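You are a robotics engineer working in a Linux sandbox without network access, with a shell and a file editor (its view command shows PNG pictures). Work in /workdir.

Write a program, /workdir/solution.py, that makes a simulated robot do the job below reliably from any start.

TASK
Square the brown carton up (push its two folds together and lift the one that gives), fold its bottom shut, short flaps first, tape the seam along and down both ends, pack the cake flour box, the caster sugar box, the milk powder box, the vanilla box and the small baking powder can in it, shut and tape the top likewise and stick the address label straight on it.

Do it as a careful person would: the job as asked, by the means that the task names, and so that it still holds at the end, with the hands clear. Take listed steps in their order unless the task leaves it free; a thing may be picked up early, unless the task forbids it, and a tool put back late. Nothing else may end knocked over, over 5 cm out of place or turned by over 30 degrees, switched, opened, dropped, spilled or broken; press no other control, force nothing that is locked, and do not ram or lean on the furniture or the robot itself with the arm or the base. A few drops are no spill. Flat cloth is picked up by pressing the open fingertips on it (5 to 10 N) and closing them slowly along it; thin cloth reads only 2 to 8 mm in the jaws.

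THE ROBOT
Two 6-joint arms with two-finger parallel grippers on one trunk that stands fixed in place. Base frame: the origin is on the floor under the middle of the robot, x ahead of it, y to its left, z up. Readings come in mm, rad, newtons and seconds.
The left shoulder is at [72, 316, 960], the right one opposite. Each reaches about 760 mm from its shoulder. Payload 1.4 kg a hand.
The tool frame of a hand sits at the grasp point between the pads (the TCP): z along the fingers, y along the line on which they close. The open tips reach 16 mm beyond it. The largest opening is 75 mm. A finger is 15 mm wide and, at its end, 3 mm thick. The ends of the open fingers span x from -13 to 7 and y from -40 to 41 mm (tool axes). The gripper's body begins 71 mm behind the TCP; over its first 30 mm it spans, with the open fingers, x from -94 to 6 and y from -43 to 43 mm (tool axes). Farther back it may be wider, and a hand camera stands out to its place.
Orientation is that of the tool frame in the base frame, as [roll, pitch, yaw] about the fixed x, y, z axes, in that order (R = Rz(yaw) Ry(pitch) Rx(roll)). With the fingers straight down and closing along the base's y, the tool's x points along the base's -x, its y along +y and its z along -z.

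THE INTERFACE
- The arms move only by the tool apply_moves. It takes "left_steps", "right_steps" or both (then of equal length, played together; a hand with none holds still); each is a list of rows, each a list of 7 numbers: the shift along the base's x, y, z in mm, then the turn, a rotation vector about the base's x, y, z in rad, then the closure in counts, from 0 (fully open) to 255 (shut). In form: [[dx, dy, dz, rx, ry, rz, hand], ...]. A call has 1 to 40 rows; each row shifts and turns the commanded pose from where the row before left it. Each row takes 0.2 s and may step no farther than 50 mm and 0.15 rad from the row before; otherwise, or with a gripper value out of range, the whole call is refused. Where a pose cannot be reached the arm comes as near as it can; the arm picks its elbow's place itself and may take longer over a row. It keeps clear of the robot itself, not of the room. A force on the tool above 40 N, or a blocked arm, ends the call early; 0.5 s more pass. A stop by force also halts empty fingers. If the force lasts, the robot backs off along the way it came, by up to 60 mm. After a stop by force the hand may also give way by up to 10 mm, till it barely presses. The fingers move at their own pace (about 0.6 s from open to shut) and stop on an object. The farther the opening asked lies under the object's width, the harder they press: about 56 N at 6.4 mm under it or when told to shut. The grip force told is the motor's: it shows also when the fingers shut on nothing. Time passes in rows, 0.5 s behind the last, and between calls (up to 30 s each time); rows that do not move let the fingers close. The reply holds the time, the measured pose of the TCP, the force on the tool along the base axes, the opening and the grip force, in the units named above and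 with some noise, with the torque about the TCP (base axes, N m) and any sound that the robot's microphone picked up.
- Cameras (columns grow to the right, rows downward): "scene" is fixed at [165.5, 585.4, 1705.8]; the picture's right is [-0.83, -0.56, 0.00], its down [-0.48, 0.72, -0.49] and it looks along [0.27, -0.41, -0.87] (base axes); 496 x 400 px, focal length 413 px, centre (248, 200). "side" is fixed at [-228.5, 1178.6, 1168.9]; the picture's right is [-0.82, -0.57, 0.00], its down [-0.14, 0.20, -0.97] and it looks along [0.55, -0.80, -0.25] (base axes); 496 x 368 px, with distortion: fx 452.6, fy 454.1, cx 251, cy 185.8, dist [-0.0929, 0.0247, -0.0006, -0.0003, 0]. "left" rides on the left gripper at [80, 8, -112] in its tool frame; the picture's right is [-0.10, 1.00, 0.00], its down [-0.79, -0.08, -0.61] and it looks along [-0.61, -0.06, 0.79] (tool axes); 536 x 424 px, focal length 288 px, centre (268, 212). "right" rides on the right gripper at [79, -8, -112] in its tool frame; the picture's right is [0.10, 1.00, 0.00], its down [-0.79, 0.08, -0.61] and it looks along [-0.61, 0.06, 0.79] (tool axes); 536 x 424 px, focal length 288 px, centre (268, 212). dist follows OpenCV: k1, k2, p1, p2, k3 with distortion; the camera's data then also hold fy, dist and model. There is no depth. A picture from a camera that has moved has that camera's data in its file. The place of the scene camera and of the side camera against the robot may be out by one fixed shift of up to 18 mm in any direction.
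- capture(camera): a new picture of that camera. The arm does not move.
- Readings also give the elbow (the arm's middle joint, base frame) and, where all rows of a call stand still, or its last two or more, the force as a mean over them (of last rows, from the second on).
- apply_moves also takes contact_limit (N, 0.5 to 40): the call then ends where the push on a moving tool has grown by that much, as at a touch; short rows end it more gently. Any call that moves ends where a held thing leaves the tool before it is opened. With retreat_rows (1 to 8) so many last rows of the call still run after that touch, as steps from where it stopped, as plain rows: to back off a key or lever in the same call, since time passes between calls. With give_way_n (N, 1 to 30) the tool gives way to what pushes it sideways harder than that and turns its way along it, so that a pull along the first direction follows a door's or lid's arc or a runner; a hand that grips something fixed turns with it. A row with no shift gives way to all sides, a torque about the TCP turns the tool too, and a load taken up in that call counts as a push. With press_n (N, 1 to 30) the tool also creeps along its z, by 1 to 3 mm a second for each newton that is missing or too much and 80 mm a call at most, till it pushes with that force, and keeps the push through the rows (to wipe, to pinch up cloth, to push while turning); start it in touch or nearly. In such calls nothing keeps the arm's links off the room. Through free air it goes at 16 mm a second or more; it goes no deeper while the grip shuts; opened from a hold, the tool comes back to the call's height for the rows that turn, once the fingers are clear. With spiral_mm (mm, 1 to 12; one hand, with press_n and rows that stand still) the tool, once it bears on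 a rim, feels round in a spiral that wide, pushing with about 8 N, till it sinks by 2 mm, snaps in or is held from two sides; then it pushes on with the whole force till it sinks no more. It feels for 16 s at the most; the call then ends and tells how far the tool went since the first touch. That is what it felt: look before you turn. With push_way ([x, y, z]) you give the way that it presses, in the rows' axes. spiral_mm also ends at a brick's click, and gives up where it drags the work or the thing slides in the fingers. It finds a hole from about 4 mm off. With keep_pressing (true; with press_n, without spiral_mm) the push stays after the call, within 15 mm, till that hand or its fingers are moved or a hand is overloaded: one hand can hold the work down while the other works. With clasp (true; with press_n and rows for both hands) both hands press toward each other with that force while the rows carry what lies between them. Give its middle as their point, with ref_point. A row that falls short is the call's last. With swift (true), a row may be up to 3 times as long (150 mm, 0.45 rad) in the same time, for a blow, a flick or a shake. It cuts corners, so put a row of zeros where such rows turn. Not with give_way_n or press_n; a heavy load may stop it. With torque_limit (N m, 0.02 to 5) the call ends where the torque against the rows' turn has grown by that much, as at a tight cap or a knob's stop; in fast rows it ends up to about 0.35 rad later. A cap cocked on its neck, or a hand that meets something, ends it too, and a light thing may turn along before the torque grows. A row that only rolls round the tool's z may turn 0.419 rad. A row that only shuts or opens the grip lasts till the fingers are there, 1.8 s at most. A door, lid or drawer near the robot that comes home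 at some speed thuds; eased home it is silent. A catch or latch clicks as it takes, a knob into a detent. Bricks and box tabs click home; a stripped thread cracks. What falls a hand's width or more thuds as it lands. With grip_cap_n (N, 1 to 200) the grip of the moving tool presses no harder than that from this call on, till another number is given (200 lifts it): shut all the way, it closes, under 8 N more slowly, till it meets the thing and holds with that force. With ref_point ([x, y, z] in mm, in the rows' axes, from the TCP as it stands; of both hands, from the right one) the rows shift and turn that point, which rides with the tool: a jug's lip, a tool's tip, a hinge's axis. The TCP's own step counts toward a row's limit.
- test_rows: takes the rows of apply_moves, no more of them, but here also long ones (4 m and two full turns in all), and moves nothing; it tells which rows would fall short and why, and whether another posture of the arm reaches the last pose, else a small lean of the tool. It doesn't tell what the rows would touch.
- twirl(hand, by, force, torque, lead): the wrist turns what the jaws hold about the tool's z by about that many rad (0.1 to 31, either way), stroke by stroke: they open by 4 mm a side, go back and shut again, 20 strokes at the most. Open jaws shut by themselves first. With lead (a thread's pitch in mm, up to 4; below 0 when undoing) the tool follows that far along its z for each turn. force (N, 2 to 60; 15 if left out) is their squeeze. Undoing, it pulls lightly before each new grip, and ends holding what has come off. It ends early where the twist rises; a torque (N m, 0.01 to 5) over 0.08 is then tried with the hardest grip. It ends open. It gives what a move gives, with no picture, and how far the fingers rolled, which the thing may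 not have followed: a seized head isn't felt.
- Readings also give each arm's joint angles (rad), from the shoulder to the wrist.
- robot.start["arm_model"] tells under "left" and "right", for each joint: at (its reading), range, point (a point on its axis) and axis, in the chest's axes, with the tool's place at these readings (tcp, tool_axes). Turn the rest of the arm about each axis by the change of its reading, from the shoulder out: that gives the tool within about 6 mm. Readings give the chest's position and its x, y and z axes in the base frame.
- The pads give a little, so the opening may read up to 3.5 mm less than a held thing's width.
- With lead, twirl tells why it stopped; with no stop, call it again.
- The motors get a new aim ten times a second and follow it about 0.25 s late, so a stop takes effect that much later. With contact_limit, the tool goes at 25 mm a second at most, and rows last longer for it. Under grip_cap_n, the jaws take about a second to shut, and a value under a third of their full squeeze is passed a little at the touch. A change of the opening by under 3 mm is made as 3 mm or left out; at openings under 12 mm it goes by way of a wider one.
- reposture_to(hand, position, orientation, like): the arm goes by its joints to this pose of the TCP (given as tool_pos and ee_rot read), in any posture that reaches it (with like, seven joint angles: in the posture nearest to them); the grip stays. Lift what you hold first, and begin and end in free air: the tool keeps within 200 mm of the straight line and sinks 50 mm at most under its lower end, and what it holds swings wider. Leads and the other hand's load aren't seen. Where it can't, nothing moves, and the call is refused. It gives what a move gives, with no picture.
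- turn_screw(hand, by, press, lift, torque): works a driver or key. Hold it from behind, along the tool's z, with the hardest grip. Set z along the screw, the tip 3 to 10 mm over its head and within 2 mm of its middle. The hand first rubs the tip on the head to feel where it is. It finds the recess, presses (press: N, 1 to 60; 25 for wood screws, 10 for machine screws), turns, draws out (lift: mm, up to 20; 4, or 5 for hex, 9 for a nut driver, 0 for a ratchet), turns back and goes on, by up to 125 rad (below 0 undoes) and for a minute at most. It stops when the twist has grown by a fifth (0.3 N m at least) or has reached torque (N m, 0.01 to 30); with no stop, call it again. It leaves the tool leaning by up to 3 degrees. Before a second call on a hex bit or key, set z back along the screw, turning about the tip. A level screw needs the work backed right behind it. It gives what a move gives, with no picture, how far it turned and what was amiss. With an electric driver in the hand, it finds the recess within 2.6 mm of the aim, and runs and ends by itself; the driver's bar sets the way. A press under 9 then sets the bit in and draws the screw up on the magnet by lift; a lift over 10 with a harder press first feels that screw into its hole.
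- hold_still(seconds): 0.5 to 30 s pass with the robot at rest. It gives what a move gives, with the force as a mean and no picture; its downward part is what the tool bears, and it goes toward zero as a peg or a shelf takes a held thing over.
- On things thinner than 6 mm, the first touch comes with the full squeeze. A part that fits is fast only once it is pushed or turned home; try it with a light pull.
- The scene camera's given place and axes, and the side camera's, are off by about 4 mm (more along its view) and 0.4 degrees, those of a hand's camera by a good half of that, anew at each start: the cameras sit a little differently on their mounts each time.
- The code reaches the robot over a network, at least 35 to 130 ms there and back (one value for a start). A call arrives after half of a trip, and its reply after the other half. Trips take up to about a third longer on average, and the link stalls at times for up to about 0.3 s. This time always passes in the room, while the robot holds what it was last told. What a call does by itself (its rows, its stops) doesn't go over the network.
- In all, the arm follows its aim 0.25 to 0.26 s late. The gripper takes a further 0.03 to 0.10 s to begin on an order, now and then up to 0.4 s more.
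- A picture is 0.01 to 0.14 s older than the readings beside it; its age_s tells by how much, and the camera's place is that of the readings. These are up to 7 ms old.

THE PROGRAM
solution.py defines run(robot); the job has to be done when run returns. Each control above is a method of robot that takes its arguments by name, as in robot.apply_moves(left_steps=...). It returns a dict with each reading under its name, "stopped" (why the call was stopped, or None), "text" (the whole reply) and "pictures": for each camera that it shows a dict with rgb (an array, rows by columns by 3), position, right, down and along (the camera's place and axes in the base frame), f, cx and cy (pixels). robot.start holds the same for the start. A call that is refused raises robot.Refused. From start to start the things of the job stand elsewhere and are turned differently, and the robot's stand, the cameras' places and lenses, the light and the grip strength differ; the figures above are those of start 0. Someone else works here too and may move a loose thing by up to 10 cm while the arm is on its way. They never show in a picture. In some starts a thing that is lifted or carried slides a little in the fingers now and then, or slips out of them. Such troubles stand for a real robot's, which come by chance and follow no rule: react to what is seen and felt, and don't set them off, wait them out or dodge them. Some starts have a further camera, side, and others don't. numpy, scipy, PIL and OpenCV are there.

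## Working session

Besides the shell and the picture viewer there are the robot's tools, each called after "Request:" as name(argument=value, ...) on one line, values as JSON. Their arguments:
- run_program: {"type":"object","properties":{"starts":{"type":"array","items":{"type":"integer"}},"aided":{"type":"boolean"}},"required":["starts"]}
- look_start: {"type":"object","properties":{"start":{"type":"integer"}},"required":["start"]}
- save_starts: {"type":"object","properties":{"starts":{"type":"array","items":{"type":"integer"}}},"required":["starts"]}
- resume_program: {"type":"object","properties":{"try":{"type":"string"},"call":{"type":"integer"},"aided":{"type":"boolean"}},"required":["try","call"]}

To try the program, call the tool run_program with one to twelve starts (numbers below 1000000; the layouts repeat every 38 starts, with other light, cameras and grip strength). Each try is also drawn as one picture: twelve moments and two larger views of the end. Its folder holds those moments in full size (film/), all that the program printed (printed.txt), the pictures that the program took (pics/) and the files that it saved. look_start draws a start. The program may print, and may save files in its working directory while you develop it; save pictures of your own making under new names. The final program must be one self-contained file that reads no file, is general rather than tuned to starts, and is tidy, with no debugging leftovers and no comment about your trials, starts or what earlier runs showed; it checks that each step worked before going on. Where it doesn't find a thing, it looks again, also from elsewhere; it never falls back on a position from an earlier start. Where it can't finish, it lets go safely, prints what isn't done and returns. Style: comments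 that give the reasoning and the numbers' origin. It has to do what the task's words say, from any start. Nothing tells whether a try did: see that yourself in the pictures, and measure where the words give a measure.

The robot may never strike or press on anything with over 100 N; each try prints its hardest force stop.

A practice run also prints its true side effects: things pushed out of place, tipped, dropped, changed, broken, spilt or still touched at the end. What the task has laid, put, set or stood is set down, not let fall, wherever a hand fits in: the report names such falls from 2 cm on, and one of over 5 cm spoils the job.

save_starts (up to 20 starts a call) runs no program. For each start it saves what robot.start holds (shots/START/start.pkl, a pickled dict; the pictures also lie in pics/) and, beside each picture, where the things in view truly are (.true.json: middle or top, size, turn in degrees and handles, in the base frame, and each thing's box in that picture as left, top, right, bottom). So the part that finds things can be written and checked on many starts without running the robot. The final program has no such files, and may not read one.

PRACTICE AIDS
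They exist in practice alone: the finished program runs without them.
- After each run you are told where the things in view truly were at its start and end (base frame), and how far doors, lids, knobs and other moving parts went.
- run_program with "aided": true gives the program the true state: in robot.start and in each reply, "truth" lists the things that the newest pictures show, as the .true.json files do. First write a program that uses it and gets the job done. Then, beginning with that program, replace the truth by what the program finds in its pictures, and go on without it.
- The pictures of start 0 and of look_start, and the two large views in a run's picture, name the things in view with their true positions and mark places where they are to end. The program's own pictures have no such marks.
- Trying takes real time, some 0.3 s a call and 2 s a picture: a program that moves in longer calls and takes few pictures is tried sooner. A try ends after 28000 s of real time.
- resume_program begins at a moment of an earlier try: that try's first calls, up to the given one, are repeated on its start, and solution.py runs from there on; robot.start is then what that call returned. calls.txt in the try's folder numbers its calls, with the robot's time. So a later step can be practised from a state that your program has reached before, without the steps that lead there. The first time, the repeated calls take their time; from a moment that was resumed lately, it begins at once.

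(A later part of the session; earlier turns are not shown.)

Request:
run_program(starts=[0,1,2,4,5,6,10,16,18,29,32,36], aided=true)

```text
start 0: the program ran to its end; ended at 98 s after 52 calls; force stops 0; side effects: none; picture: runs/067_start0/film.png
truly, at the start (base frame, mm): brown carton middle [504.0, 95.0, 742.0], turned -100.0 degrees; cake flour box middle [463.0, 543.0, 764.0], turned 18.0 degrees; brown carton inside top [460.0, 103.0, 818.0], turned -100.0 degrees; caster sugar box middle [489.0, 463.0, 761.0], turned 18.0 degrees; milk powder box middle [470.0, 376.0, 759.0], turned 18.0 degrees; vanilla box middle [496.0, 313.0, 758.0], turned 18.0 degrees; small baking powder can middle [579.0, 376.0, 764.0], turned 18.0 degrees; address label middle [480.0, -429.0, 823.0], turned -81.0 degrees; label feeder middle [506.0, -425.0, 785.0], turned -81.0 degrees; tape board middle [553.0, -344.0, 744.0], turned -81.0 degrees; red tape gun middle [544.0, -269.0, 777.0], turned 9.0 degrees; brown carton right bottom flap middle [388.0, -72.0, 744.0], turned to -0.0 degrees (shut 90.0, open 0.0); brown carton right wall middle [471.0, -87.0, 744.0], turned to 2.0 degrees (shut 90.0, open 0.0); brown carton back bottom flap middle [390.0, -37.0, 751.0], turned to 0.0 degrees (shut 90.0, open 0.0); white goods tray middle [497.0, 439.0, 746.0], turned 18.0 degrees; brown carton back wall middle [478.0, -53.0, 751.0], turned to 178.0 degrees (shut 90.0, open 0.0)
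truly, at the end (base frame, mm): brown carton middle [507.0, 94.0, 742.0], turned -101.0 degrees; cake flour box middle [463.0, 543.0, 764.0], turned 18.0 degrees; brown carton inside top [463.0, 102.0, 819.0], turned -101.0 degrees; caster sugar box middle [489.0, 463.0, 761.0], turned 18.0 degrees; milk powder box middle [470.0, 376.0, 759.0], turned 18.0 degrees; vanilla box middle [496.0, 313.0, 758.0], turned 18.0 degrees; small baking powder can middle [579.0, 376.0, 764.0], turned 18.0 degrees; address label middle [480.0, -429.0, 823.0], turned -81.0 degrees; label feeder middle [506.0, -425.0, 785.0], turned -81.0 degrees; white goods tray middle [497.0, 439.0, 746.0], turned 18.0 degrees; tape board middle [553.0, -344.0, 744.0], turned -81.0 degrees; red tape gun middle [544.0, -269.0, 777.0], turned 9.0 degrees; brown carton left bottom flap middle [430.0, 145.0, 748.0], turned to 0.0 degrees (shut 90.0, open 0.0); brown carton front bottom flap middle [420.0, 111.0, 742.0], turned to -0.0 degrees (shut 90.0, open 0.0); brown carton right bottom flap middle [387.0, -71.0, 744.0], turned to 0.0 degrees (shut 90.0, open 0.0); brown carton right wall middle [471.0, -88.0, 744.0], turned to 2.0 degrees (shut 90.0, open 0.0)
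truly, parts that move: brown carton right bottom flap turns from 90 (shut) to 0 (open) degrees: -0 at the start, -0 to -0 on the way, 0 at the end; brown carton right wall turns from 90 (shut) to 0 (open) degrees: 2 at the start, 2 to 2 on the way, 2 at the end; brown carton back bottom flap turns from 90 (shut) to 0 (open) degrees: 0 at the start, 0 to 0 on the way, 0 at the end; brown carton back wall turns from 90 (shut) to 0 (open) degrees: 178 at the start, 178 to 178 on the way, 178 at the end; brown carton left bottom flap turns from 90 (shut) to 0 (open) degrees: 0 at the start, 0 to 0 on the way, 0 at the end; brown carton front bottom flap turns from 90 (shut) to 0 (open) degrees: 0 at the start, 0 to 0 on the way, -0 at the end; brown carton left wall turns from 90 (shut) to 0 (open) degrees: 2 at the start, 2 to 2 on the way, 2 at the end; brown carton back top flap turns from 90 (shut) to 0 (open) degrees: 0 at the start, 0 to 0 on the way, 0 at the end

start 1: the program ran to its end; ended at 98 s after 52 calls; force stops 0; side effects: none; picture: runs/067_start1/film.png
truly, at the start (base frame, mm): brown carton middle [369.0, 136.0, 742.0], turned -78.0 degrees; cake flour box middle [316.0, 605.0, 764.0], turned 9.0 degrees; brown carton inside top [326.0, 127.0, 818.0], turned -78.0 degrees; caster sugar box middle [329.0, 521.0, 761.0], turned 9.0 degrees; milk powder box middle [296.0, 438.0, 759.0], turned 9.0 degrees; vanilla box middle [312.0, 371.0, 758.0], turned 9.0 degrees; small baking powder can middle [403.0, 421.0, 764.0], turned 9.0 degrees; address label middle [306.0, -392.0, 823.0], turned -92.0 degrees; brown carton back bottom flap middle [314.0, -29.0, 751.0], turned to 0.0 degrees (shut 90.0, open 0.0); brown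 carton front bottom flap middle [282.0, 117.0, 742.0], turned to 0.0 degrees (shut 90.0, open 0.0); brown carton back wall middle [401.0, -10.0, 751.0], turned to 178.0 degrees (shut 90.0, open 0.0); brown carton left bottom flap middle [279.0, 152.0, 748.0], turned to 0.0 degrees (shut 90.0, open 0.0); brown carton left wall middle [362.0, 170.0, 748.0], turned to 2.0 degrees (shut 90.0, open 0.0); white goods tray middle [333.0, 496.0, 746.0], turned 9.0 degrees; brown carton back top flap middle [488.0, 8.0, 751.0], turned to -0.0 degrees (shut 90.0, open 0.0); brown carton front top flap middle [456.0, 155.0, 742.0], turned to 0.0 degrees (shut 90.0, open 0.0)
truly, at the end (base frame, mm): brown carton middle [369.0, 136.0, 742.0], turned -78.0 degrees; cake flour box middle [316.0, 605.0, 764.0], turned 9.0 degrees; brown carton inside top [326.0, 127.0, 818.0], turned -78.0 degrees; caster sugar box middle [329.0, 521.0, 761.0], turned 9.0 degrees; milk powder box middle [296.0, 438.0, 759.0], turned 9.0 degrees; vanilla box middle [312.0, 371.0, 758.0], turned 9.0 degrees; small baking powder can middle [403.0, 421.0, 764.0], turned 9.0 degrees; address label middle [306.0, -392.0, 823.0], turned -92.0 degrees; label feeder middle [332.0, -393.0, 785.0], turned -92.0 degrees; tape board middle [393.0, -322.0, 744.0], turned -92.0 degrees; red tape gun middle [399.0, -247.0, 777.0], turned -2.0 degrees; white goods tray middle [333.0, 496.0, 746.0], turned 9.0 degrees; brown carton left wall middle [362.0, 170.0, 748.0], turned to 2.0 degrees (shut 90.0, open 0.0); brown carton left bottom flap middle [279.0, 153.0, 748.0], turned to 0.0 degrees (shut 90.0, open 0.0); brown carton left top flap middle [445.0, 188.0, 748.0], turned to 0.0 degrees (shut 90.0,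 open 0.0); brown carton front bottom flap middle [283.0, 117.0, 742.0], turned to 0.0 degrees (shut 90.0, open 0.0)
truly, parts that move: brown carton back bottom flap turns from 90 (shut) to 0 (open) degrees: 0 at the start, 0 to 0 on the way, 0 at the end; brown carton front bottom flap turns from 90 (shut) to 0 (open) degrees: 0 at the start, 0 to 0 on the way, 0 at the end; brown carton back wall turns from 90 (shut) to 0 (open) degrees: 178 at the start, 178 to 178 on the way, 178 at the end; brown carton left bottom flap turns from 90 (shut) to 0 (open) degrees: 0 at the start, 0 to 0 on the way, 0 at the end; brown carton left wall turns from 90 (shut) to 0 (open) degrees: 2 at the start, 2 to 2 on the way, 2 at the end; brown carton back top flap turns from 90 (shut) to 0 (open) degrees: -0 at the start, -0.6 to -0 on the way, -0.6 at the end; brown carton front top flap turns from 90 (shut) to 0 (open) degrees: 0 at the start, 0 to 0 on the way, -0 at the end; brown carton left top flap turns from 90 (shut) to 0 (open) degrees: 0 at the start, 0 to 0 on the way, 0 at the end

start 2: the program ran to its end; ended at 97 s after 52 calls; force stops 0; side effects: none; picture: runs/067_start2/film.png
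truly, at the start (base frame, mm): brown carton middle [401.0, -24.0, 742.0], turned -81.0 degrees; cake flour box middle [505.0, 275.0, 764.0], turned -90.0 degrees; brown carton inside top [357.0, -31.0, 818.0], turned -81.0 degrees; caster sugar box middle [420.0, 275.0, 761.0], turned -90.0 degrees; milk powder box middle [343.0, 320.0, 759.0], turned -90.0 degrees; vanilla box middle [275.0, 315.0, 758.0], turned -90.0 degrees; small baking powder can middle [310.0, 217.0, 764.0], turned -90.0 degrees; address label middle [344.0, -559.0, 823.0], turned -80.0 degrees; brown carton back bottom flap middle [336.0, -186.0, 751.0], turned to 0.0 degrees (shut 90.0, open 0.0); brown carton front bottom flap middle [313.0, -38.0, 742.0], turned to 0.0 degrees (shut 90.0, open 0.0); white goods tray middle [395.0, 275.0, 746.0], turned -90.0 degrees; brown carton left bottom flap middle [311.0, -2.0, 748.0], turned to 0.0 degrees (shut 90.0, open 0.0); brown carton back wall middle [424.0, -172.0, 751.0], turned to 178.0 degrees (shut 90.0, open 0.0); brown carton right bottom flap middle [345.0, -220.0, 744.0], turned to -0.0 degrees (shut 90.0, open 0.0); brown carton left wall middle [395.0, 11.0, 748.0], turned to 2.0 degrees (shut 90.0, open 0.0); brown carton back top flap middle [511.0, -159.0, 751.0], turned to 0.0 degrees (shut 90.0, open 0.0)
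truly, at the end (base frame, mm): brown carton middle [401.0, -24.0, 742.0], turned -81.0 degrees; cake flour box middle [505.0, 275.0, 764.0], turned -90.0 degrees; brown carton inside top [356.0, -31.0, 818.0], turned -81.0 degrees; caster sugar box middle [420.0, 275.0, 761.0], turned -90.0 degrees; milk powder box middle [343.0, 320.0, 759.0], turned -90.0 degrees; vanilla box middle [275.0, 315.0, 758.0], turned -90.0 degrees; small baking powder can middle [310.0, 217.0, 764.0], turned -90.0 degrees; address label middle [344.0, -559.0, 823.0], turned -80.0 degrees; red tape gun middle [405.0, -399.0, 777.0], turned 10.0 degrees; label feeder middle [369.0, -555.0, 785.0], turned -80.0 degrees; white goods tray middle [395.0, 275.0, 746.0], turned -90.0 degrees; tape board middle [415.0, -474.0, 744.0], turned -80.0 degrees; brown carton right bottom flap middle [345.0, -220.0, 744.0], turned to 0.0 degrees (shut 90.0, open 0.0); brown carton back bottom flap middle [336.0, -186.0, 751.0], turned to 0.0 degrees (shut 90.0, open 0.0); brown carton right wall middle [429.0, -207.0, 744.0], turned to 2.0 degrees (shut 90.0, open 0.0); brown carton back wall middle [424.0, -172.0, 751.0], turned to 178.0 degrees (shut 90.0, open 0.0)
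truly, parts that move: brown carton back bottom flap turns from 90 (shut) to 0 (open) degrees: 0 at the start, 0 to 0 on the way, 0 at the end; brown carton front bottom flap turns from 90 (shut) to 0 (open) degrees: 0 at the start, 0 to 0 on the way, 0 at the end; brown carton left bottom flap turns from 90 (shut) to 0 (open) degrees: 0 at the start, 0 to 0 on the way, 0 at the end; brown carton back wall turns from 90 (shut) to 0 (open) degrees: 178 at the start, 178 to 178 on the way, 178 at the end; brown carton right bottom flap turns from 90 (shut) to 0 (open) degrees: -0 at the start, -0 to -0 on the way, 0 at the end; brown carton left wall turns from 90 (shut) to 0 (open) degrees: 2 at the start, 2 to 2 on the way, 2 at the end; brown carton back top flap turns from 90 (shut) to 0 (open) degrees: 0 at the start, 0 to 0 on the way, 0 at the end; brown carton right wall turns from 90 (shut) to 0 (open) degrees: 2 at the start, 2 to 2 on the way, 2 at the end

start 4: the program ran to its end; ended at 101 s after 52 calls; force stops 0; side effects: none; picture: runs/067_start4/film.png
truly, at the start (base frame, mm): brown carton middle [515.0, 36.0, 742.0], turned -120.0 degrees; cake flour box middle [606.0, 319.0, 764.0], turned -90.0 degrees; brown carton inside top [477.0, 58.0, 818.0], turned -120.0 degrees; caster sugar box middle [521.0, 318.0, 761.0], turned -90.0 degrees; milk powder box middle [444.0, 363.0, 759.0], turned -90.0 degrees; vanilla box middle [376.0, 357.0, 758.0], turned -90.0 degrees; small baking powder can middle [412.0, 260.0, 764.0], turned -90.0 degrees; address label middle [410.0, -506.0, 823.0], turned -90.0 degrees; label feeder middle [436.0, -506.0, 785.0], turned -90.0 degrees; tape board middle [495.0, -434.0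, 744.0], turned -90.0 degrees; red tape gun middle [499.0, -359.0, 777.0], turned 0.0 degrees; brown carton right wall middle [422.0, -124.0, 744.0], turned to 2.0 degrees (shut 90.0, open 0.0); brown carton right top flap middle [496.0, -167.0, 744.0], turned to -0.0 degrees (shut 90.0, open 0.0); brown carton right bottom flap middle [349.0, -81.0, 744.0], turned to -0.0 degrees (shut 90.0, open 0.0); white goods tray middle [496.0, 318.0, 746.0], turned -90.0 degrees; brown carton back wall middle [440.0, -94.0, 751.0], turned to 178.0 degrees (shut 90.0, open 0.0)
truly, at the end (base frame, mm): brown carton middle [517.0, 41.0, 742.0], turned -119.0 degrees; cake flour box middle [606.0, 319.0, 764.0], turned -90.0 degrees; brown carton inside top [478.0, 62.0, 819.0], turned -119.0 degrees; caster sugar box middle [521.0, 318.0, 761.0], turned -90.0 degrees; milk powder box middle [444.0, 363.0, 759.0], turned -90.0 degrees; vanilla box middle [376.0, 357.0, 758.0], turned -90.0 degrees; small baking powder can middle [412.0, 260.0, 764.0], turned -90.0 degrees; address label middle [410.0, -506.0, 823.0], turned -90.0 degrees; label feeder middle [436.0, -506.0, 785.0], turned -90.0 degrees; red tape gun middle [499.0, -359.0, 777.0], turned 0.0 degrees; tape board middle [495.0, -434.0, 744.0], turned -90.0 degrees; white goods tray middle [496.0, 318.0, 746.0], turned -90.0 degrees; brown carton right wall middle [429.0, -122.0, 744.0], turned to 2.0 degrees (shut 90.0, open 0.0); brown carton right top flap middle [504.0, -162.0, 744.0], turned to 0.0 degrees (shut 90.0, open 0.0); brown carton left bottom flap middle [460.0, 112.0, 748.0], turned to 0.0 degrees (shut 90.0, open 0.0); brown carton right bottom flap middle [354.0, -81.0, 744.0], turned to 0.0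 degrees (shut 90.0, open 0.0)
truly, parts that move: brown carton right wall turns from 90 (shut) to 0 (open) degrees: 2 at the start, 2 to 2 on the way, 2 at the end; brown carton right top flap turns from 90 (shut) to 0 (open) degrees: -0 at the start, -0 to -0 on the way, 0 at the end; brown carton right bottom flap turns from 90 (shut) to 0 (open) degrees: -0 at the start, -0 to -0 on the way, 0 at the end; brown carton back wall turns from 90 (shut) to 0 (open) degrees: 178 at the start, 178 to 178 on the way, 178 at the end; brown carton back top flap turns from 90 (shut) to 0 (open) degrees: 0 at the start, 0 to 0 on the way, 0 at the end; brown carton left bottom flap turns from 90 (shut) to 0 (open) degrees: 0 at the start, 0 to 0 on the way, 0 at the end; brown carton back bottom flap turns from 90 (shut) to 0 (open) degrees: 0 at the start, 0 to 0 on the way, 0 at the end; brown carton front bottom flap turns from 90 (shut) to 0 (open) degrees: 0 at the start, 0 to 0 on the way, -0 at the end

start 5: the program ran to its end; ended at 95 s after 50 calls; force stops 0; side effects: kit carton back is still touched; picture: runs/067_start5/film.png
truly, at the start (base frame, mm): brown carton middle [459.0, 129.0, 742.0], turned -97.0 degrees; cake flour box middle [605.0, 425.0, 764.0], turned -90.0 degrees; brown carton inside top [415.0, 135.0, 818.0], turned -97.0 degrees; caster sugar box middle [520.0, 425.0, 761.0], turned -90.0 degrees; milk powder box middle [443.0, 470.0, 759.0], turned -90.0 degrees; vanilla box middle [375.0, 465.0, 758.0], turned -90.0 degrees; small baking powder can middle [410.0, 367.0, 764.0], turned -90.0 degrees; address label middle [391.0, -378.0, 823.0], turned -90.0 degrees; brown carton back bottom flap middle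 [352.0, -8.0, 751.0], turned to 0.0 degrees (shut 90.0, open 0.0); brown carton right bottom flap middle [352.0, -44.0, 744.0], turned to -0.0 degrees (shut 90.0, open 0.0); brown carton back wall middle [440.0, -19.0, 751.0], turned to 178.0 degrees (shut 90.0, open 0.0); brown carton front bottom flap middle [371.0, 141.0, 742.0], turned to 0.0 degrees (shut 90.0, open 0.0); brown carton right wall middle [436.0, -54.0, 744.0], turned to 2.0 degrees (shut 90.0, open 0.0); brown carton left bottom flap middle [379.0, 175.0, 748.0], turned to 0.0 degrees (shut 90.0, open 0.0); brown carton left wall middle [464.0, 164.0, 748.0], turned to 2.0 degrees (shut 90.0, open 0.0); brown carton back top flap middle [528.0, -31.0, 751.0], turned to 0.0 degrees (shut 90.0, open 0.0)
truly, at the end (base frame, mm): cake flour box middle [605.0, 425.0, 764.0], turned -90.0 degrees; brown carton inside top [415.0, 132.0, 822.0], turned -97.0 degrees; caster sugar box middle [520.0, 425.0, 761.0], turned -90.0 degrees; milk powder box middle [443.0, 470.0, 759.0], turned -90.0 degrees; vanilla box middle [375.0, 465.0, 758.0], turned -90.0 degrees; small baking powder can middle [410.0, 367.0, 764.0], turned -90.0 degrees; address label middle [391.0, -378.0, 823.0], turned -90.0 degrees; brown carton back wall middle [440.0, -20.0, 749.0], turned to 178.0 degrees (shut 90.0, open 0.0); brown carton right wall middle [436.0, -55.0, 742.0], turned to 2.0 degrees (shut 90.0, open 0.0); brown carton back bottom flap middle [352.0, -9.0, 749.0], turned to 0.0 degrees (shut 90.0, open 0.0); brown carton right bottom flap middle [351.0, -44.0, 742.0], turned to 0.0 degrees (shut 90.0, open 0.0); brown carton back top flap middle [528.0, -31.0, 749.0], turned to 0.0 degrees (shut 90.0, open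 0.0); brown carton front bottom flap middle [371.0, 140.0, 746.0], turned to 0.0 degrees (shut 90.0, open 0.0); brown carton front top flap middle [547.0, 118.0, 746.0], turned to 0.0 degrees (shut 90.0, open 0.0); brown carton left wall middle [464.0, 164.0, 753.0], turned to 2.0 degrees (shut 90.0, open 0.0); brown carton left bottom flap middle [379.0, 174.0, 753.0], turned to 0.0 degrees (shut 90.0, open 0.0)
truly, parts that move: brown carton back bottom flap turns from 90 (shut) to 0 (open) degrees: 0 at the start, 0 to 0 on the way, 0 at the end; brown carton right bottom flap turns from 90 (shut) to 0 (open) degrees: -0 at the start, -0 to -0 on the way, 0 at the end; brown carton back wall turns from 90 (shut) to 0 (open) degrees: 178 at the start, 178 to 178 on the way, 178 at the end; brown carton front bottom flap turns from 90 (shut) to 0 (open) degrees: 0 at the start, 0 to 0 on the way, 0 at the end; brown carton right wall turns from 90 (shut) to 0 (open) degrees: 2 at the start, 2 to 2 on the way, 2 at the end; brown carton left bottom flap turns from 90 (shut) to 0 (open) degrees: 0 at the start, 0 to 0 on the way, 0 at the end; brown carton left wall turns from 90 (shut) to 0 (open) degrees: 2 at the start, 2 to 2 on the way, 2 at the end; brown carton back top flap turns from 90 (shut) to 0 (open) degrees: 0 at the start, 0 to 0 on the way, 0 at the end

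start 6: the program ran to its end; ended at 98 s after 52 calls; force stops 0; side effects: none; picture: runs/067_start6/film.png
truly, at the start (base frame, mm): brown carton middle [398.0, 39.0, 742.0], turned -88.0 degrees; cake flour box middle [344.0, 297.0, 764.0], turned 90.0 degrees; brown carton inside top [354.0, 37.0, 818.0], turned -88.0 degrees; caster sugar box middle [429.0, 297.0, 761.0], turned 90.0 degrees; milk powder box middle [506.0, 252.0, 759.0], turned 90.0 degrees; vanilla box middle [574.0, 257.0, 758.0], turned 90.0 degrees; small baking powder can middle [539.0, 355.0, 764.0], turned 90.0 degrees; address label middle [384.0, -468.0, 823.0], turned -90.0 degrees; brown carton back bottom flap middle [316.0, -115.0, 751.0], turned to 0.0 degrees (shut 90.0, open 0.0); brown carton right bottom flap middle [321.0, -150.0, 744.0], turned to -0.0 degrees (shut 90.0, open 0.0); brown carton back wall middle [405.0, -111.0, 751.0], turned to 178.0 degrees (shut 90.0, open 0.0); brown carton right wall middle [406.0, -146.0, 744.0], turned to 2.0 degrees (shut 90.0, open 0.0); brown carton front bottom flap middle [309.0, 35.0, 742.0], turned to 0.0 degrees (shut 90.0, open 0.0); brown carton left bottom flap middle [312.0, 70.0, 748.0], turned to 0.0 degrees (shut 90.0, open 0.0); brown carton back top flap middle [493.0, -107.0, 751.0], turned to 0.0 degrees (shut 90.0, open 0.0); brown carton left wall middle [397.0, 74.0, 748.0], turned to 2.0 degrees (shut 90.0, open 0.0)
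truly, at the end (base frame, mm): brown carton middle [398.0, 39.0, 742.0], turned -88.0 degrees; cake flour box middle [344.0, 297.0, 764.0], turned 90.0 degrees; brown carton inside top [354.0, 37.0, 818.0], turned -88.0 degrees; caster sugar box middle [429.0, 297.0, 761.0], turned 90.0 degrees; milk powder box middle [506.0, 252.0, 759.0], turned 90.0 degrees; vanilla box middle [574.0, 257.0, 758.0], turned 90.0 degrees; small baking powder can middle [539.0, 355.0, 764.0], turned 90.0 degrees; address label middle [384.0, -468.0, 823.0], turned -90.0 degrees; label feeder middle [410.0, -468.0, 785.0], turned -90.0 degrees; white goods tray middle [454.0, 297.0, 746.0], turned 90.0 degrees; red tape gun middle [474.0, -321.0, 777.0], turned 0.0 degrees; tape board middle [469.0, -397.0, 744.0], turned -90.0 degrees; brown carton right bottom flap middle [321.0, -150.0, 744.0], turned to 0.0 degrees (shut 90.0, open 0.0); brown carton right wall middle [406.0, -146.0, 744.0], turned to 2.0 degrees (shut 90.0, open 0.0); brown carton back bottom flap middle [316.0, -115.0, 751.0], turned to 0.0 degrees (shut 90.0, open 0.0); brown carton back wall middle [404.0, -111.0, 751.0], turned to 178.0 degrees (shut 90.0, open 0.0)
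truly, parts that move: brown carton back bottom flap turns from 90 (shut) to 0 (open) degrees: 0 at the start, 0 to 0 on the way, 0 at the end; brown carton right bottom flap turns from 90 (shut) to 0 (open) degrees: -0 at the start, -0 to -0 on the way, 0 at the end; brown carton back wall turns from 90 (shut) to 0 (open) degrees: 178 at the start, 178 to 178 on the way, 178 at the end; brown carton right wall turns from 90 (shut) to 0 (open) degrees: 2 at the start, 2 to 2 on the way, 2 at the end; brown carton front bottom flap turns from 90 (shut) to 0 (open) degrees: 0 at the start, 0 to 0 on the way, 0 at the end; brown carton left bottom flap turns from 90 (shut) to 0 (open) degrees: 0 at the start, 0 to 0 on the way, 0 at the end; brown carton back top flap turns from 90 (shut) to 0 (open) degrees: 0 at the start, 0 to 0 on the way, 0 at the end; brown carton left wall turns from 90 (shut) to 0 (open) degrees: 2 at the start, 2 to 2 on the way, 2 at the end

start 10: the program ran to its end; ended at 102 s after 52 calls; force stops 0; side effects: none; picture: runs/067_start10/film.png
truly, at the start (base frame, mm): brown carton middle [501.0, 2.0, 742.0], turned -90.0 degrees; cake flour box middle [638.0, 292.0, 764.0], turned -91.0 degrees; brown carton inside top [456.0, 2.0, 818.0], turned -90.0 degrees; caster sugar box middle [553.0, 293.0, 761.0], turned -91.0 degrees; milk powder box middle [477.0, 339.0, 759.0], turned -91.0 degrees; vanilla box middle [409.0, 335.0, 758.0], turned -91.0 degrees; small baking powder can middle [443.0, 237.0, 764.0], turned -91.0 degrees; address label middle [482.0, -496.0, 823.0], turned -86.0 degrees; brown carton back bottom flap middle [413.0, -149.0, 751.0], turned to 0.0 degrees (shut 90.0, open 0.0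); brown carton front bottom flap middle [412.0, 1.0, 742.0], turned to 0.0 degrees (shut 90.0, open 0.0); brown carton right bottom flap middle [417.0, -184.0, 744.0], turned to -0.0 degrees (shut 90.0, open 0.0); brown carton left bottom flap middle [415.0, 36.0, 748.0], turned to 0.0 degrees (shut 90.0, open 0.0); brown carton back wall middle [502.0, -148.0, 751.0], turned to 178.0 degrees (shut 90.0, open 0.0); brown carton right wall middle [502.0, -183.0, 744.0], turned to 2.0 degrees (shut 90.0, open 0.0); brown carton left wall middle [500.0, 37.0, 748.0], turned to 2.0 degrees (shut 90.0, open 0.0); brown carton back top flap middle [591.0, -147.0, 751.0], turned to 0.0 degrees (shut 90.0, open 0.0)
truly, at the end (base frame, mm): brown carton middle [500.0, 3.0, 742.0], turned -89.0 degrees; cake flour box middle [638.0, 292.0, 764.0], turned -91.0 degrees; brown carton inside top [456.0, 2.0, 819.0], turned -89.0 degrees; caster sugar box middle [553.0, 293.0, 761.0], turned -91.0 degrees; milk powder box middle [477.0, 339.0, 759.0], turned -91.0 degrees; vanilla box middle [409.0, 335.0, 758.0], turned -91.0 degrees; small baking powder can middle [443.0, 237.0, 764.0], turned -91.0 degrees; address label middle [482.0, -496.0, 823.0], turned -86.0 degrees; label feeder middle [508.0, -495.0, 785.0], turned -86.0 degrees; brown carton right bottom flap middle [420.0, -184.0, 744.0], turned to 0.0 degrees (shut 90.0, open 0.0); white goods tray middle [528.0, 294.0, 746.0], turned -91.0 degrees; brown carton back bottom flap middle [415.0, -149.0, 751.0], turned to 0.0 degrees (shut 90.0, open 0.0); red tape gun middle [561.0, -344.0, 777.0], turned 4.0 degrees; tape board middle [562.0, -419.0, 744.0], turned -86.0 degrees; brown carton right wall middle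 [505.0, -182.0, 744.0], turned to 2.0 degrees (shut 90.0, open 0.0); brown carton back wall middle [504.0, -147.0, 751.0], turned to 178.0 degrees (shut 90.0, open 0.0)
truly, parts that move: brown carton back bottom flap turns from 90 (shut) to 0 (open) degrees: 0 at the start, 0 to 0 on the way, 0 at the end; brown carton front bottom flap turns from 90 (shut) to 0 (open) degrees: 0 at the start, 0 to 0 on the way, -0 at the end; brown carton right bottom flap turns from 90 (shut) to 0 (open) degrees: -0 at the start, -0 to -0 on the way, 0 at the end; brown carton left bottom flap turns from 90 (shut) to 0 (open) degrees: 0 at the start, 0 to 0 on the way, 0 at the end; brown carton back wall turns from 90 (shut) to 0 (open) degrees: 178 at the start, 178 to 178 on the way, 178 at the end; brown carton right wall turns from 90 (shut) to 0 (open) degrees: 2 at the start, 2 to 2 on the way, 2 at the end; brown carton left wall turns from 90 (shut) to 0 (open) degrees: 2 at the start, 2 to 2 on the way, 2 at the end; brown carton back top flap turns from 90 (shut) to 0 (open) degrees: 0 at the start, 0 to 0 on the way, 0 at the end

start 16: the program ran to its end; ended at 94 s after 51 calls; force stops 0; side effects: none; picture: runs/067_start16/film.png
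truly, at the start (base frame, mm): brown carton middle [431.0, 111.0, 742.0], turned -103.0 degrees; cake flour box middle [419.0, 615.0, 764.0], turned -11.0 degrees; brown carton inside top [388.0, 121.0, 818.0], turned -103.0 degrees; caster sugar box middle [403.0, 531.0, 761.0], turned -11.0 degrees; milk powder box middle [344.0, 464.0, 759.0], turned -11.0 degrees; vanilla box middle [336.0, 396.0, 758.0], turned -11.0 degrees; small baking powder can middle [439.0, 412.0, 764.0], turned -11.0 degrees; address label middle [379.0, -398.0, 823.0], turned -92.0 degrees; label feeder middle [405.0, -399.0, 785.0], turned -92.0 degrees; tape board middle [467.0, -330.0, 744.0], turned -92.0 degrees; red tape gun middle [474.0, -255.0, 777.0], turned -2.0 degrees; white goods tray middle [398.0, 507.0, 746.0], turned -11.0 degrees; brown carton right wall middle [391.0, -69.0, 744.0], turned to 2.0 degrees (shut 90.0, open 0.0); brown carton right bottom flap middle [308.0, -51.0, 744.0], turned to -0.0 degrees (shut 90.0, open 0.0); brown carton right top flap middle [474.0, -88.0, 744.0], turned to -0.0 degrees (shut 90.0, open 0.0); brown carton back wall middle [398.0, -35.0, 751.0], turned to 178.0 degrees (shut 90.0, open 0.0)
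truly, at the end (base frame, mm): cake flour box middle [419.0, 615.0, 764.0], turned -11.0 degrees; brown carton inside top [387.0, 121.0, 819.0], turned -103.0 degrees; caster sugar box middle [403.0, 531.0, 761.0], turned -11.0 degrees; milk powder box middle [344.0, 464.0, 759.0], turned -11.0 degrees; vanilla box middle [336.0, 396.0, 758.0], turned -11.0 degrees; small baking powder can middle [439.0, 412.0, 764.0], turned -11.0 degrees; address label middle [379.0, -398.0, 823.0], turned -92.0 degrees; label feeder middle [405.0, -399.0, 785.0], turned -92.0 degrees; tape board middle [467.0, -330.0, 744.0], turned -92.0 degrees; white goods tray middle [398.0, 507.0, 746.0], turned -11.0 degrees; red tape gun middle [474.0, -255.0, 777.0], turned -2.0 degrees; brown carton left bottom flap middle [356.0, 164.0, 748.0], turned to 0.0 degrees (shut 90.0, open 0.0); brown carton left wall middle [439.0, 146.0, 748.0], turned to 2.0 degrees (shut 90.0, open 0.0); brown carton right wall middle [391.0, -69.0, 744.0], turned to 2.0 degrees (shut 90.0, open 0.0); brown carton right bottom flap middle [308.0, -51.0, 744.0], turned to 0.0 degrees (shut 90.0, open 0.0); brown carton right top flap middle [474.0, -88.0, 744.0], turned to 0.0 degrees (shut 90.0, open 0.0)
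truly, parts that move: brown carton right wall turns from 90 (shut) to 0 (open) degrees: 2 at the start, 2 to 2 on the way, 2 at the end; brown carton right bottom flap turns from 90 (shut) to 0 (open) degrees: -0 at the start, -0 to -0 on the way, 0 at the end; brown carton right top flap turns from 90 (shut) to 0 (open) degrees: -0 at the start, -0 to -0 on the way, 0 at the end; brown carton back wall turns from 90 (shut) to 0 (open) degrees: 178 at the start, 178 to 178 on the way, 178 at the end; brown carton left bottom flap turns from 90 (shut) to 0 (open) degrees: 0 at the start, 0 to 0 on the way, 0 at the end; brown carton left wall turns from 90 (shut) to 0 (open) degrees: 2 at the start, 2 to 2 on the way, 2 at the end; brown carton front bottom flap turns from 90 (shut) to 0 (open) degrees: 0 at the start, 0 to 0 on the way, -0 at the end; brown carton left top flap turns from 90 (shut) to 0 (open) degrees: 0 at the start, 0 to 0 on the way, 0 at the end

start 18: the program ran to its end; ended at 98 s after 52 calls; force stops 0; side effects: none; picture: runs/067_start18/film.png
truly, at the start (base frame, mm): brown carton middle [338.0, 49.0, 742.0], turned -96.0 degrees; cake flour box middle [307.0, 325.0, 764.0], turned -178.0 degrees; brown carton inside top [294.0, 53.0, 818.0], turned -96.0 degrees; caster sugar box middle [304.0, 410.0, 761.0], turned -178.0 degrees; milk powder box middle [346.0, 489.0, 759.0], turned -178.0 degrees; vanilla box middle [338.0, 557.0, 758.0], turned -178.0 degrees; small baking powder can middle [242.0, 518.0, 764.0], turned -178.0 degrees; address label middle [320.0, -459.0, 823.0], turned -90.0 degrees; label feeder middle [346.0, -459.0, 785.0], turned -90.0 degrees; white goods tray middle [303.0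, 435.0, 746.0], turned -178.0 degrees; red tape gun middle [409.0, -312.0, 777.0], turned 0.0 degrees; tape board middle [405.0, -387.0, 744.0], turned -90.0 degrees; brown carton right wall middle [320.0, -135.0, 744.0], turned to 2.0 degrees (shut 90.0, open 0.0); brown carton right top flap middle [405.0, -143.0, 744.0], turned to -0.0 degrees (shut 90.0, open 0.0); brown carton right bottom flap middle [235.0, -127.0, 744.0], turned to -0.0 degrees (shut 90.0, open 0.0); brown carton back wall middle [323.0, -100.0, 751.0], turned to 178.0 degrees (shut 90.0, open 0.0)
truly, at the end (base frame, mm): cake flour box middle [307.0, 325.0, 764.0], turned -178.0 degrees; brown carton inside top [294.0, 54.0, 818.0], turned -96.0 degrees; caster sugar box middle [304.0, 410.0, 761.0], turned -178.0 degrees; milk powder box middle [346.0, 489.0, 759.0], turned -178.0 degrees; vanilla box middle [338.0, 557.0, 758.0], turned -178.0 degrees; small baking powder can middle [242.0, 518.0, 764.0], turned -178.0 degrees; address label middle [320.0, -459.0, 823.0], turned -90.0 degrees; label feeder middle [346.0, -459.0, 785.0], turned -90.0 degrees; white goods tray middle [303.0, 435.0, 746.0], turned -178.0 degrees; red tape gun middle [409.0, -312.0, 777.0], turned 0.0 degrees; tape board middle [405.0, -387.0, 744.0], turned -90.0 degrees; brown carton right wall middle [320.0, -135.0, 744.0], turned to 2.0 degrees (shut 90.0, open 0.0); brown carton right top flap middle [405.0, -143.0, 744.0], turned to 0.0 degrees (shut 90.0, open 0.0); brown carton right bottom flap middle [235.0, -127.0, 744.0], turned to 0.0 degrees (shut 90.0, open 0.0); brown carton back wall middle [323.0, -100.0, 751.0], turned to 178.0 degrees (shut 90.0, open 0.0); brown carton left bottom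 flap middle [257.0, 92.0, 748.0], turned to 0.0 degrees (shut 90.0, open 0.0)
truly, parts that move: brown carton right wall turns from 90 (shut) to 0 (open) degrees: 2 at the start, 2 to 2 on the way, 2 at the end; brown carton right top flap turns from 90 (shut) to 0 (open) degrees: -0 at the start, -0 to -0 on the way, 0 at the end; brown carton right bottom flap turns from 90 (shut) to 0 (open) degrees: -0 at the start, -0 to -0 on the way, 0 at the end; brown carton back wall turns from 90 (shut) to 0 (open) degrees: 178 at the start, 178 to 178 on the way, 178 at the end; brown carton back top flap turns from 90 (shut) to 0 (open) degrees: 0 at the start, 0 to 0 on the way, 0 at the end; brown carton left wall turns from 90 (shut) to 0 (open) degrees: 2 at the start, 2 to 2 on the way, 2 at the end; brown carton left bottom flap turns from 90 (shut) to 0 (open) degrees: 0 at the start, 0 to 0 on the way, 0 at the end; brown carton back bottom flap turns from 90 (shut) to 0 (open) degrees: 0 at the start, 0 to 0 on the way, 0 at the end

start 29: the program ran to its end; ended at 103 s after 52 calls; force stops 0; side effects: none; picture: runs/067_start29/film.png
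truly, at the start (base frame, mm): brown carton middle [398.0, 133.0, 742.0], turned -93.0 degrees; cake flour box middle [532.0, 420.0, 764.0], turned -80.0 degrees; brown carton inside top [353.0, 136.0, 818.0], turned -93.0 degrees; caster sugar box middle [449.0, 404.0, 761.0], turned -80.0 degrees; milk powder box middle [365.0, 435.0, 759.0], turned -80.0 degrees; vanilla box middle [299.0, 418.0, 758.0], turned -80.0 degrees; small baking powder can middle [351.0, 328.0, 764.0], turned -80.0 degrees; address label middle [345.0, -355.0, 823.0], turned -97.0 degrees; brown carton back bottom flap middle [300.0, -11.0, 751.0], turned to 0.0 degrees (shut 90.0, open 0.0); brown carton right bottom flap middle [302.0, -46.0, 744.0], turned to -0.0 degrees (shut 90.0, open 0.0); brown carton back wall middle [389.0, -16.0, 751.0], turned to 178.0 degrees (shut 90.0, open 0.0); brown carton front bottom flap middle [309.0, 139.0, 742.0], turned to 0.0 degrees (shut 90.0, open 0.0); brown carton left bottom flap middle [315.0, 173.0, 748.0], turned to 0.0 degrees (shut 90.0, open 0.0); white goods tray middle [424.0, 400.0, 746.0], turned -80.0 degrees; brown carton left wall middle [400.0, 168.0, 748.0], turned to 2.0 degrees (shut 90.0, open 0.0); brown carton back top flap middle [478.0, -21.0, 751.0], turned to 0.0 degrees (shut 90.0, open 0.0)
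truly, at the end (base frame, mm): brown carton middle [398.0, 133.0, 742.0], turned -93.0 degrees; cake flour box middle [532.0, 420.0, 764.0], turned -80.0 degrees; brown carton inside top [353.0, 136.0, 818.0], turned -93.0 degrees; caster sugar box middle [449.0, 404.0, 761.0], turned -80.0 degrees; milk powder box middle [365.0, 435.0, 759.0], turned -80.0 degrees; vanilla box middle [299.0, 418.0, 758.0], turned -80.0 degrees; small baking powder can middle [351.0, 328.0, 764.0], turned -80.0 degrees; address label middle [345.0, -355.0, 823.0], turned -97.0 degrees; label feeder middle [371.0, -358.0, 785.0], turned -97.0 degrees; white goods tray middle [424.0, 400.0, 746.0], turned -80.0 degrees; tape board middle [439.0, -295.0, 744.0], turned -97.0 degrees; brown carton left bottom flap middle [315.0, 173.0, 748.0], turned to 0.0 degrees (shut 90.0, open 0.0); red tape gun middle [452.0, -220.0, 777.0], turned -7.0 degrees; brown carton left wall middle [400.0, 168.0, 748.0], turned to 2.0 degrees (shut 90.0, open 0.0); brown carton front bottom flap middle [309.0, 138.0, 742.0], turned to 0.0 degrees (shut 90.0, open 0.0); brown carton left top flap middle [485.0, 163.0, 748.0], turned to 0.0 degrees (shut 90.0, open 0.0)
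truly, parts that move: brown carton back bottom flap turns from 90 (shut) to 0 (open) degrees: 0 at the start, 0 to 0 on the way, 0 at the end; brown carton right bottom flap turns from 90 (shut) to 0 (open) degrees: -0 at the start, -0 to -0 on the way, 0 at the end; brown carton back wall turns from 90 (shut) to 0 (open) degrees: 178 at the start, 178 to 178 on the way, 178 at the end; brown carton front bottom flap turns from 90 (shut) to 0 (open) degrees: 0 at the start, 0 to 0 on the way, 0 at the end; brown carton left bottom flap turns from 90 (shut) to 0 (open) degrees: 0 at the start, 0 to 0 on the way, 0 at the end; brown carton left wall turns from 90 (shut) to 0 (open) degrees: 2 at the start, 2 to 2 on the way, 2 at the end; brown carton back top flap turns from 90 (shut) to 0 (open) degrees: 0 at the start, 0 to 0 on the way, 0 at the end; brown carton left top flap turns from 90 (shut) to 0 (open) degrees: 0 at the start, 0 to 0 on the way, 0 at the end

start 32: the program ran to its end; ended at 84 s after 45 calls; force stops 0; side effects: none; picture: runs/067_start32/film.png
truly, at the start (base frame, mm): brown carton middle [476.0, 78.0, 742.0], turned -76.0 degrees; cake flour box middle [406.0, 356.0, 764.0], turned 85.0 degrees; brown carton inside top [433.0, 67.0, 818.0], turned -76.0 degrees; caster sugar box middle [491.0, 349.0, 761.0], turned 85.0 degrees; milk powder box middle [564.0, 298.0, 759.0], turned 85.0 degrees; vanilla box middle [632.0, 297.0, 758.0], turned 85.0 degrees; small baking powder can middle [606.0, 398.0, 764.0], turned 85.0 degrees; address label middle [399.0, -419.0, 823.0], turned -95.0 degrees; brown carton front bottom flap middle [390.0, 56.0, 742.0], turned to 0.0 degrees (shut 90.0, open 0.0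); brown carton left bottom flap middle [386.0, 91.0, 748.0], turned to 0.0 degrees (shut 90.0, open 0.0); brown carton back bottom flap middle [427.0, -89.0, 751.0], turned to 0.0 degrees (shut 90.0, open 0.0); brown carton right bottom flap middle [439.0, -122.0, 744.0], turned to -0.0 degrees (shut 90.0, open 0.0); brown carton left wall middle [468.0, 112.0, 748.0], turned to 2.0 degrees (shut 90.0, open 0.0); brown carton back wall middle [513.0, -67.0, 751.0], turned to 178.0 degrees (shut 90.0, open 0.0); brown carton right wall middle [522.0, -102.0, 744.0], turned to 2.0 degrees (shut 90.0, open 0.0); brown carton left top flap middle [550.0, 133.0, 748.0], turned to 0.0 degrees (shut 90.0, open 0.0)
truly, at the end (base frame, mm): brown carton middle [476.0, 78.0, 742.0], turned -76.0 degrees; cake flour box middle [406.0, 356.0, 764.0], turned 85.0 degrees; brown carton inside top [433.0, 67.0, 818.0], turned -76.0 degrees; caster sugar box middle [491.0, 349.0, 761.0], turned 85.0 degrees; milk powder box middle [564.0, 298.0, 759.0], turned 85.0 degrees; vanilla box middle [632.0, 297.0, 758.0], turned 85.0 degrees; small baking powder can middle [606.0, 398.0, 764.0], turned 85.0 degrees; address label middle [399.0, -419.0, 823.0], turned -95.0 degrees; label feeder middle [425.0, -421.0, 785.0], turned -95.0 degrees; tape board middle [491.0, -355.0, 744.0], turned -95.0 degrees; red tape gun middle [501.0, -280.0, 777.0], turned -5.0 degrees; white goods tray middle [516.0, 347.0, 746.0], turned 85.0 degrees; brown carton right bottom flap middle [439.0, -122.0, 744.0], turned to 0.0 degrees (shut 90.0, open 0.0); brown carton back bottom flap middle [427.0, -89.0, 751.0], turned to 0.0 degrees (shut 90.0, open 0.0); brown carton left bottom flap middle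 [385.0, 91.0, 748.0], turned to 0.0 degrees (shut 90.0, open 0.0); brown carton left wall middle [468.0, 112.0, 748.0], turned to 2.0 degrees (shut 90.0, open 0.0)
truly, parts that move: brown carton front bottom flap turns from 90 (shut) to 0 (open) degrees: 0 at the start, 0 to 0 on the way, 0 at the end; brown carton left bottom flap turns from 90 (shut) to 0 (open) degrees: 0 at the start, 0 to 0 on the way, 0 at the end; brown carton back bottom flap turns from 90 (shut) to 0 (open) degrees: 0 at the start, 0 to 0 on the way, 0 at the end; brown carton right bottom flap turns from 90 (shut) to 0 (open) degrees: -0 at the start, -0 to -0 on the way, 0 at the end; brown carton left wall turns from 90 (shut) to 0 (open) degrees: 2 at the start, 2 to 2 on the way, 2 at the end; brown carton back wall turns from 90 (shut) to 0 (open) degrees: 178 at the start, 178 to 178 on the way, 178 at the end; brown carton right wall turns from 90 (shut) to 0 (open) degrees: 2 at the start, 2 to 2 on the way, 2 at the end; brown carton left top flap turns from 90 (shut) to 0 (open) degrees: 0 at the start, 0 to 0 on the way, 0 at the end

start 36: the program ran to its end; ended at 101 s after 51 calls; force stops 0; side effects: none; picture: runs/067_start36/film.png
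truly, at the start (base frame, mm): brown carton middle [423.0, 95.0, 742.0], turned -88.0 degrees; cake flour box middle [457.0, 333.0, 764.0], turned -170.0 degrees; brown carton inside top [379.0, 94.0, 818.0], turned -88.0 degrees; caster sugar box middle [442.0, 417.0, 761.0], turned -170.0 degrees; milk powder box middle [472.0, 500.0, 759.0], turned -170.0 degrees; vanilla box middle [455.0, 566.0, 758.0], turned -170.0 degrees; small baking powder can middle [365.0, 514.0, 764.0], turned -170.0 degrees; address label middle [393.0, -417.0, 823.0], turned -88.0 degrees; brown carton back bottom flap middle [338.0, -57.0, 751.0], turned to 0.0 degrees (shut 90.0, open 0.0); brown carton front bottom flap middle [334.0, 92.0, 742.0], turned to 0.0 degrees (shut 90.0, open 0.0); brown carton left bottom flap middle [337.0, 128.0, 748.0], turned to 0.0 degrees (shut 90.0, open 0.0); brown carton back wall middle [427.0, -55.0, 751.0], turned to 178.0 degrees (shut 90.0, open 0.0); brown carton left wall middle [422.0, 130.0, 748.0], turned to 2.0 degrees (shut 90.0, open 0.0); brown carton back top flap middle [516.0, -53.0, 751.0], turned to 0.0 degrees (shut 90.0, open 0.0); brown carton front top flap middle [512.0, 97.0, 742.0], turned to 0.0 degrees (shut 90.0, open 0.0); brown carton left top flap middle [507.0, 132.0, 748.0], turned to 0.0 degrees (shut 90.0, open 0.0)
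truly, at the end (base frame, mm): brown carton middle [423.0, 95.0, 742.0], turned -89.0 degrees; cake flour box middle [457.0, 333.0, 764.0], turned -170.0 degrees; brown carton inside top [379.0, 94.0, 818.0], turned -89.0 degrees; caster sugar box middle [442.0, 417.0, 761.0], turned -170.0 degrees; milk powder box middle [472.0, 500.0, 759.0], turned -170.0 degrees; vanilla box middle [455.0, 566.0, 758.0], turned -170.0 degrees; small baking powder can middle [365.0, 514.0, 764.0], turned -170.0 degrees; address label middle [393.0, -417.0, 823.0], turned -88.0 degrees; label feeder middle [419.0, -416.0, 785.0], turned -88.0 degrees; white goods tray middle [437.0, 441.0, 746.0], turned -170.0 degrees; tape board middle [476.0, -343.0, 744.0], turned -88.0 degrees; red tape gun middle [477.0, -268.0, 777.0], turned 2.0 degrees; brown carton left bottom flap middle [337.0, 128.0, 748.0], turned to 0.0 degrees (shut 90.0, open 0.0); brown carton left wall middle [422.0, 130.0, 748.0], turned to 2.0 degrees (shut 90.0, open 0.0); brown carton right bottom flap middle [343.0, -92.0, 744.0], turned to 0.0 degrees (shut 90.0, open 0.0); brown carton front bottom flap middle [334.0, 92.0, 742.0], turned to 0.0 degrees (shut 90.0, open 0.0)
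truly, parts that move: brown carton back bottom flap turns from 90 (shut) to 0 (open) degrees: 0 at the start, 0 to 0 on the way, 0 at the end; brown carton front bottom flap turns from 90 (shut) to 0 (open) degrees: 0 at the start, 0 to 0 on the way, 0 at the end; brown carton left bottom flap turns from 90 (shut) to 0 (open) degrees: 0 at the start, 0 to 0 on the way, 0 at the end; brown carton back wall turns from 90 (shut) to 0 (open) degrees: 178 at the start, 178 to 178 on the way, 178 at the end; brown carton left wall turns from 90 (shut) to 0 (open) degrees: 2 at the start, 2 to 2 on the way, 2 at the end; brown carton back top flap turns from 90 (shut) to 0 (open) degrees: 0 at the start, 0 to 0 on the way, 0 at the end; brown carton front top flap turns from 90 (shut) to 0 (open) degrees: 0 at the start, 0 to 0 on the way, 0 at the end; brown carton left top flap turns from 90 (shut) to 0 (open) degrees: 0 at the start, 0 to 0 on the way, 0 at the end
```

```bash
cd /workdir; for s in 0 1 2 4 5 6 10 16 18 29 32 36; do echo "== $s $(grep miss runs/067_start$s/log.txt) low: $(grep -o 'low [0-9.]*' runs/067_start$s/log.txt | cut -c5- | tr '\n' ' ') $(grep -h 'the .* arm' runs/067_start$s/log.txt | tr '\n' ';')"; done; cat runs/067_start5/log.txt; ls runs/067_start5
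```

```text
== 0 miss 0.17380699316442422 1756 low: 742.7 742.3 747.1 746.1 743.0 742.7 745.6 744.9  
== 1 miss 0.17643763160551257 1460 low: 741.8 741.4 745.7 745.3 742.2 742.0 745.0 744.7  
== 2 miss 0.17130846176737025 1599 low: 745.1 744.6 747.5 746.7 745.4 745.0 747.6 747.2  
== 4 miss 0.1806501067356194 1725 low: 746.7 741.6 747.1 746.5 744.1 741.9 746.8 746.4  
== 5 miss 0.19536479678904237 1750 low: 745.0 744.2 745.3 744.9 744.9 744.5 745.5 745.2  the right arm cannot reach [428.  -4. 843.];
== 6 miss 0.1803365463919866 2008 low: 743.2 742.8 744.1 743.6 743.4 743.0 744.4 744.0  
== 10 miss 0.17149076626056564 1777 low: 744.8 741.9 745.1 744.4 743.0 742.1 745.4 745.0  
== 16 miss 0.20678735596078354 1145 low: 741.3 740.8 748.3 747.7 741.8 741.3 748.4 747.7  
== 18 miss 0.17078677692683644 1360 low: 745.3 744.4 747.0 746.6 745.4 745.0 747.5 747.2  
== 29 miss 0.17899469331000697 1322 low: 746.3 745.3 751.6 751.2 746.6 745.8 752.1 751.8  
== 32 miss 0.17054188084264435 1996 low: 742.8 739.7 746.5 745.4 741.8 740.2  the right arm cannot reach [ 503. -128.  878.];
== 36 miss 0.16979286411882624 1518 low: 746.8 746.0 749.4 748.9 747.5 747.1 749.3 748.7  
miss 0.19536479678904237 1750
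left [-0.2  0.1 -0.   0.8  2.6  0.3]
right [ 0.5  0.1  0.2 -2.  -1.2  0.5]
left 20 -6 tip [470.  198.6 745. ] low 745.0 [-0.4 -0.   3. ]
left 20 -12 tip [469.9 198.3 744.2] low 744.2 [-1.4  0.4  6.3]
right 20 -6 tip [443.8  -6.6 745.3] low 745.3 [ 0.3 -0.2  2.7]
right 20 -12 tip [443.7  -6.4 744.9] low 744.9 [-0.5 -1.   6.2]
left 0 -6 tip [452.7 200.6 744.9] low 744.9 [0.9 0.3 4.7]
left 0 -12 tip [452.5 200.6 744.5] low 744.5 [0.2 0.2 6.4]
right 0 -6 tip [423.7  -4.6 745.6] low 745.5 [0.8 0.1 4.4]
right 0 -12 tip [423.7  -4.6 745.3] low 745.2 [1.1 0.6 7. ]
the right arm cannot reach [428.  -4. 843.]
calls.txt
film
film.png
lag.pkl
log.txt
pics
printed.txt
solution.py
touch.pkl
view_0002.pkl
view_0003.pkl
view_0005.pkl
view_0006.pkl
view_0008.pkl
view_0009.pkl
view_0011.pkl
view_0012.pkl
view_0014.pkl
view_0015.pkl
view_0017.pkl
view_0018.pkl
view_0020.pkl
view_0021.pkl
view_0023.pkl
view_0024.pkl
```

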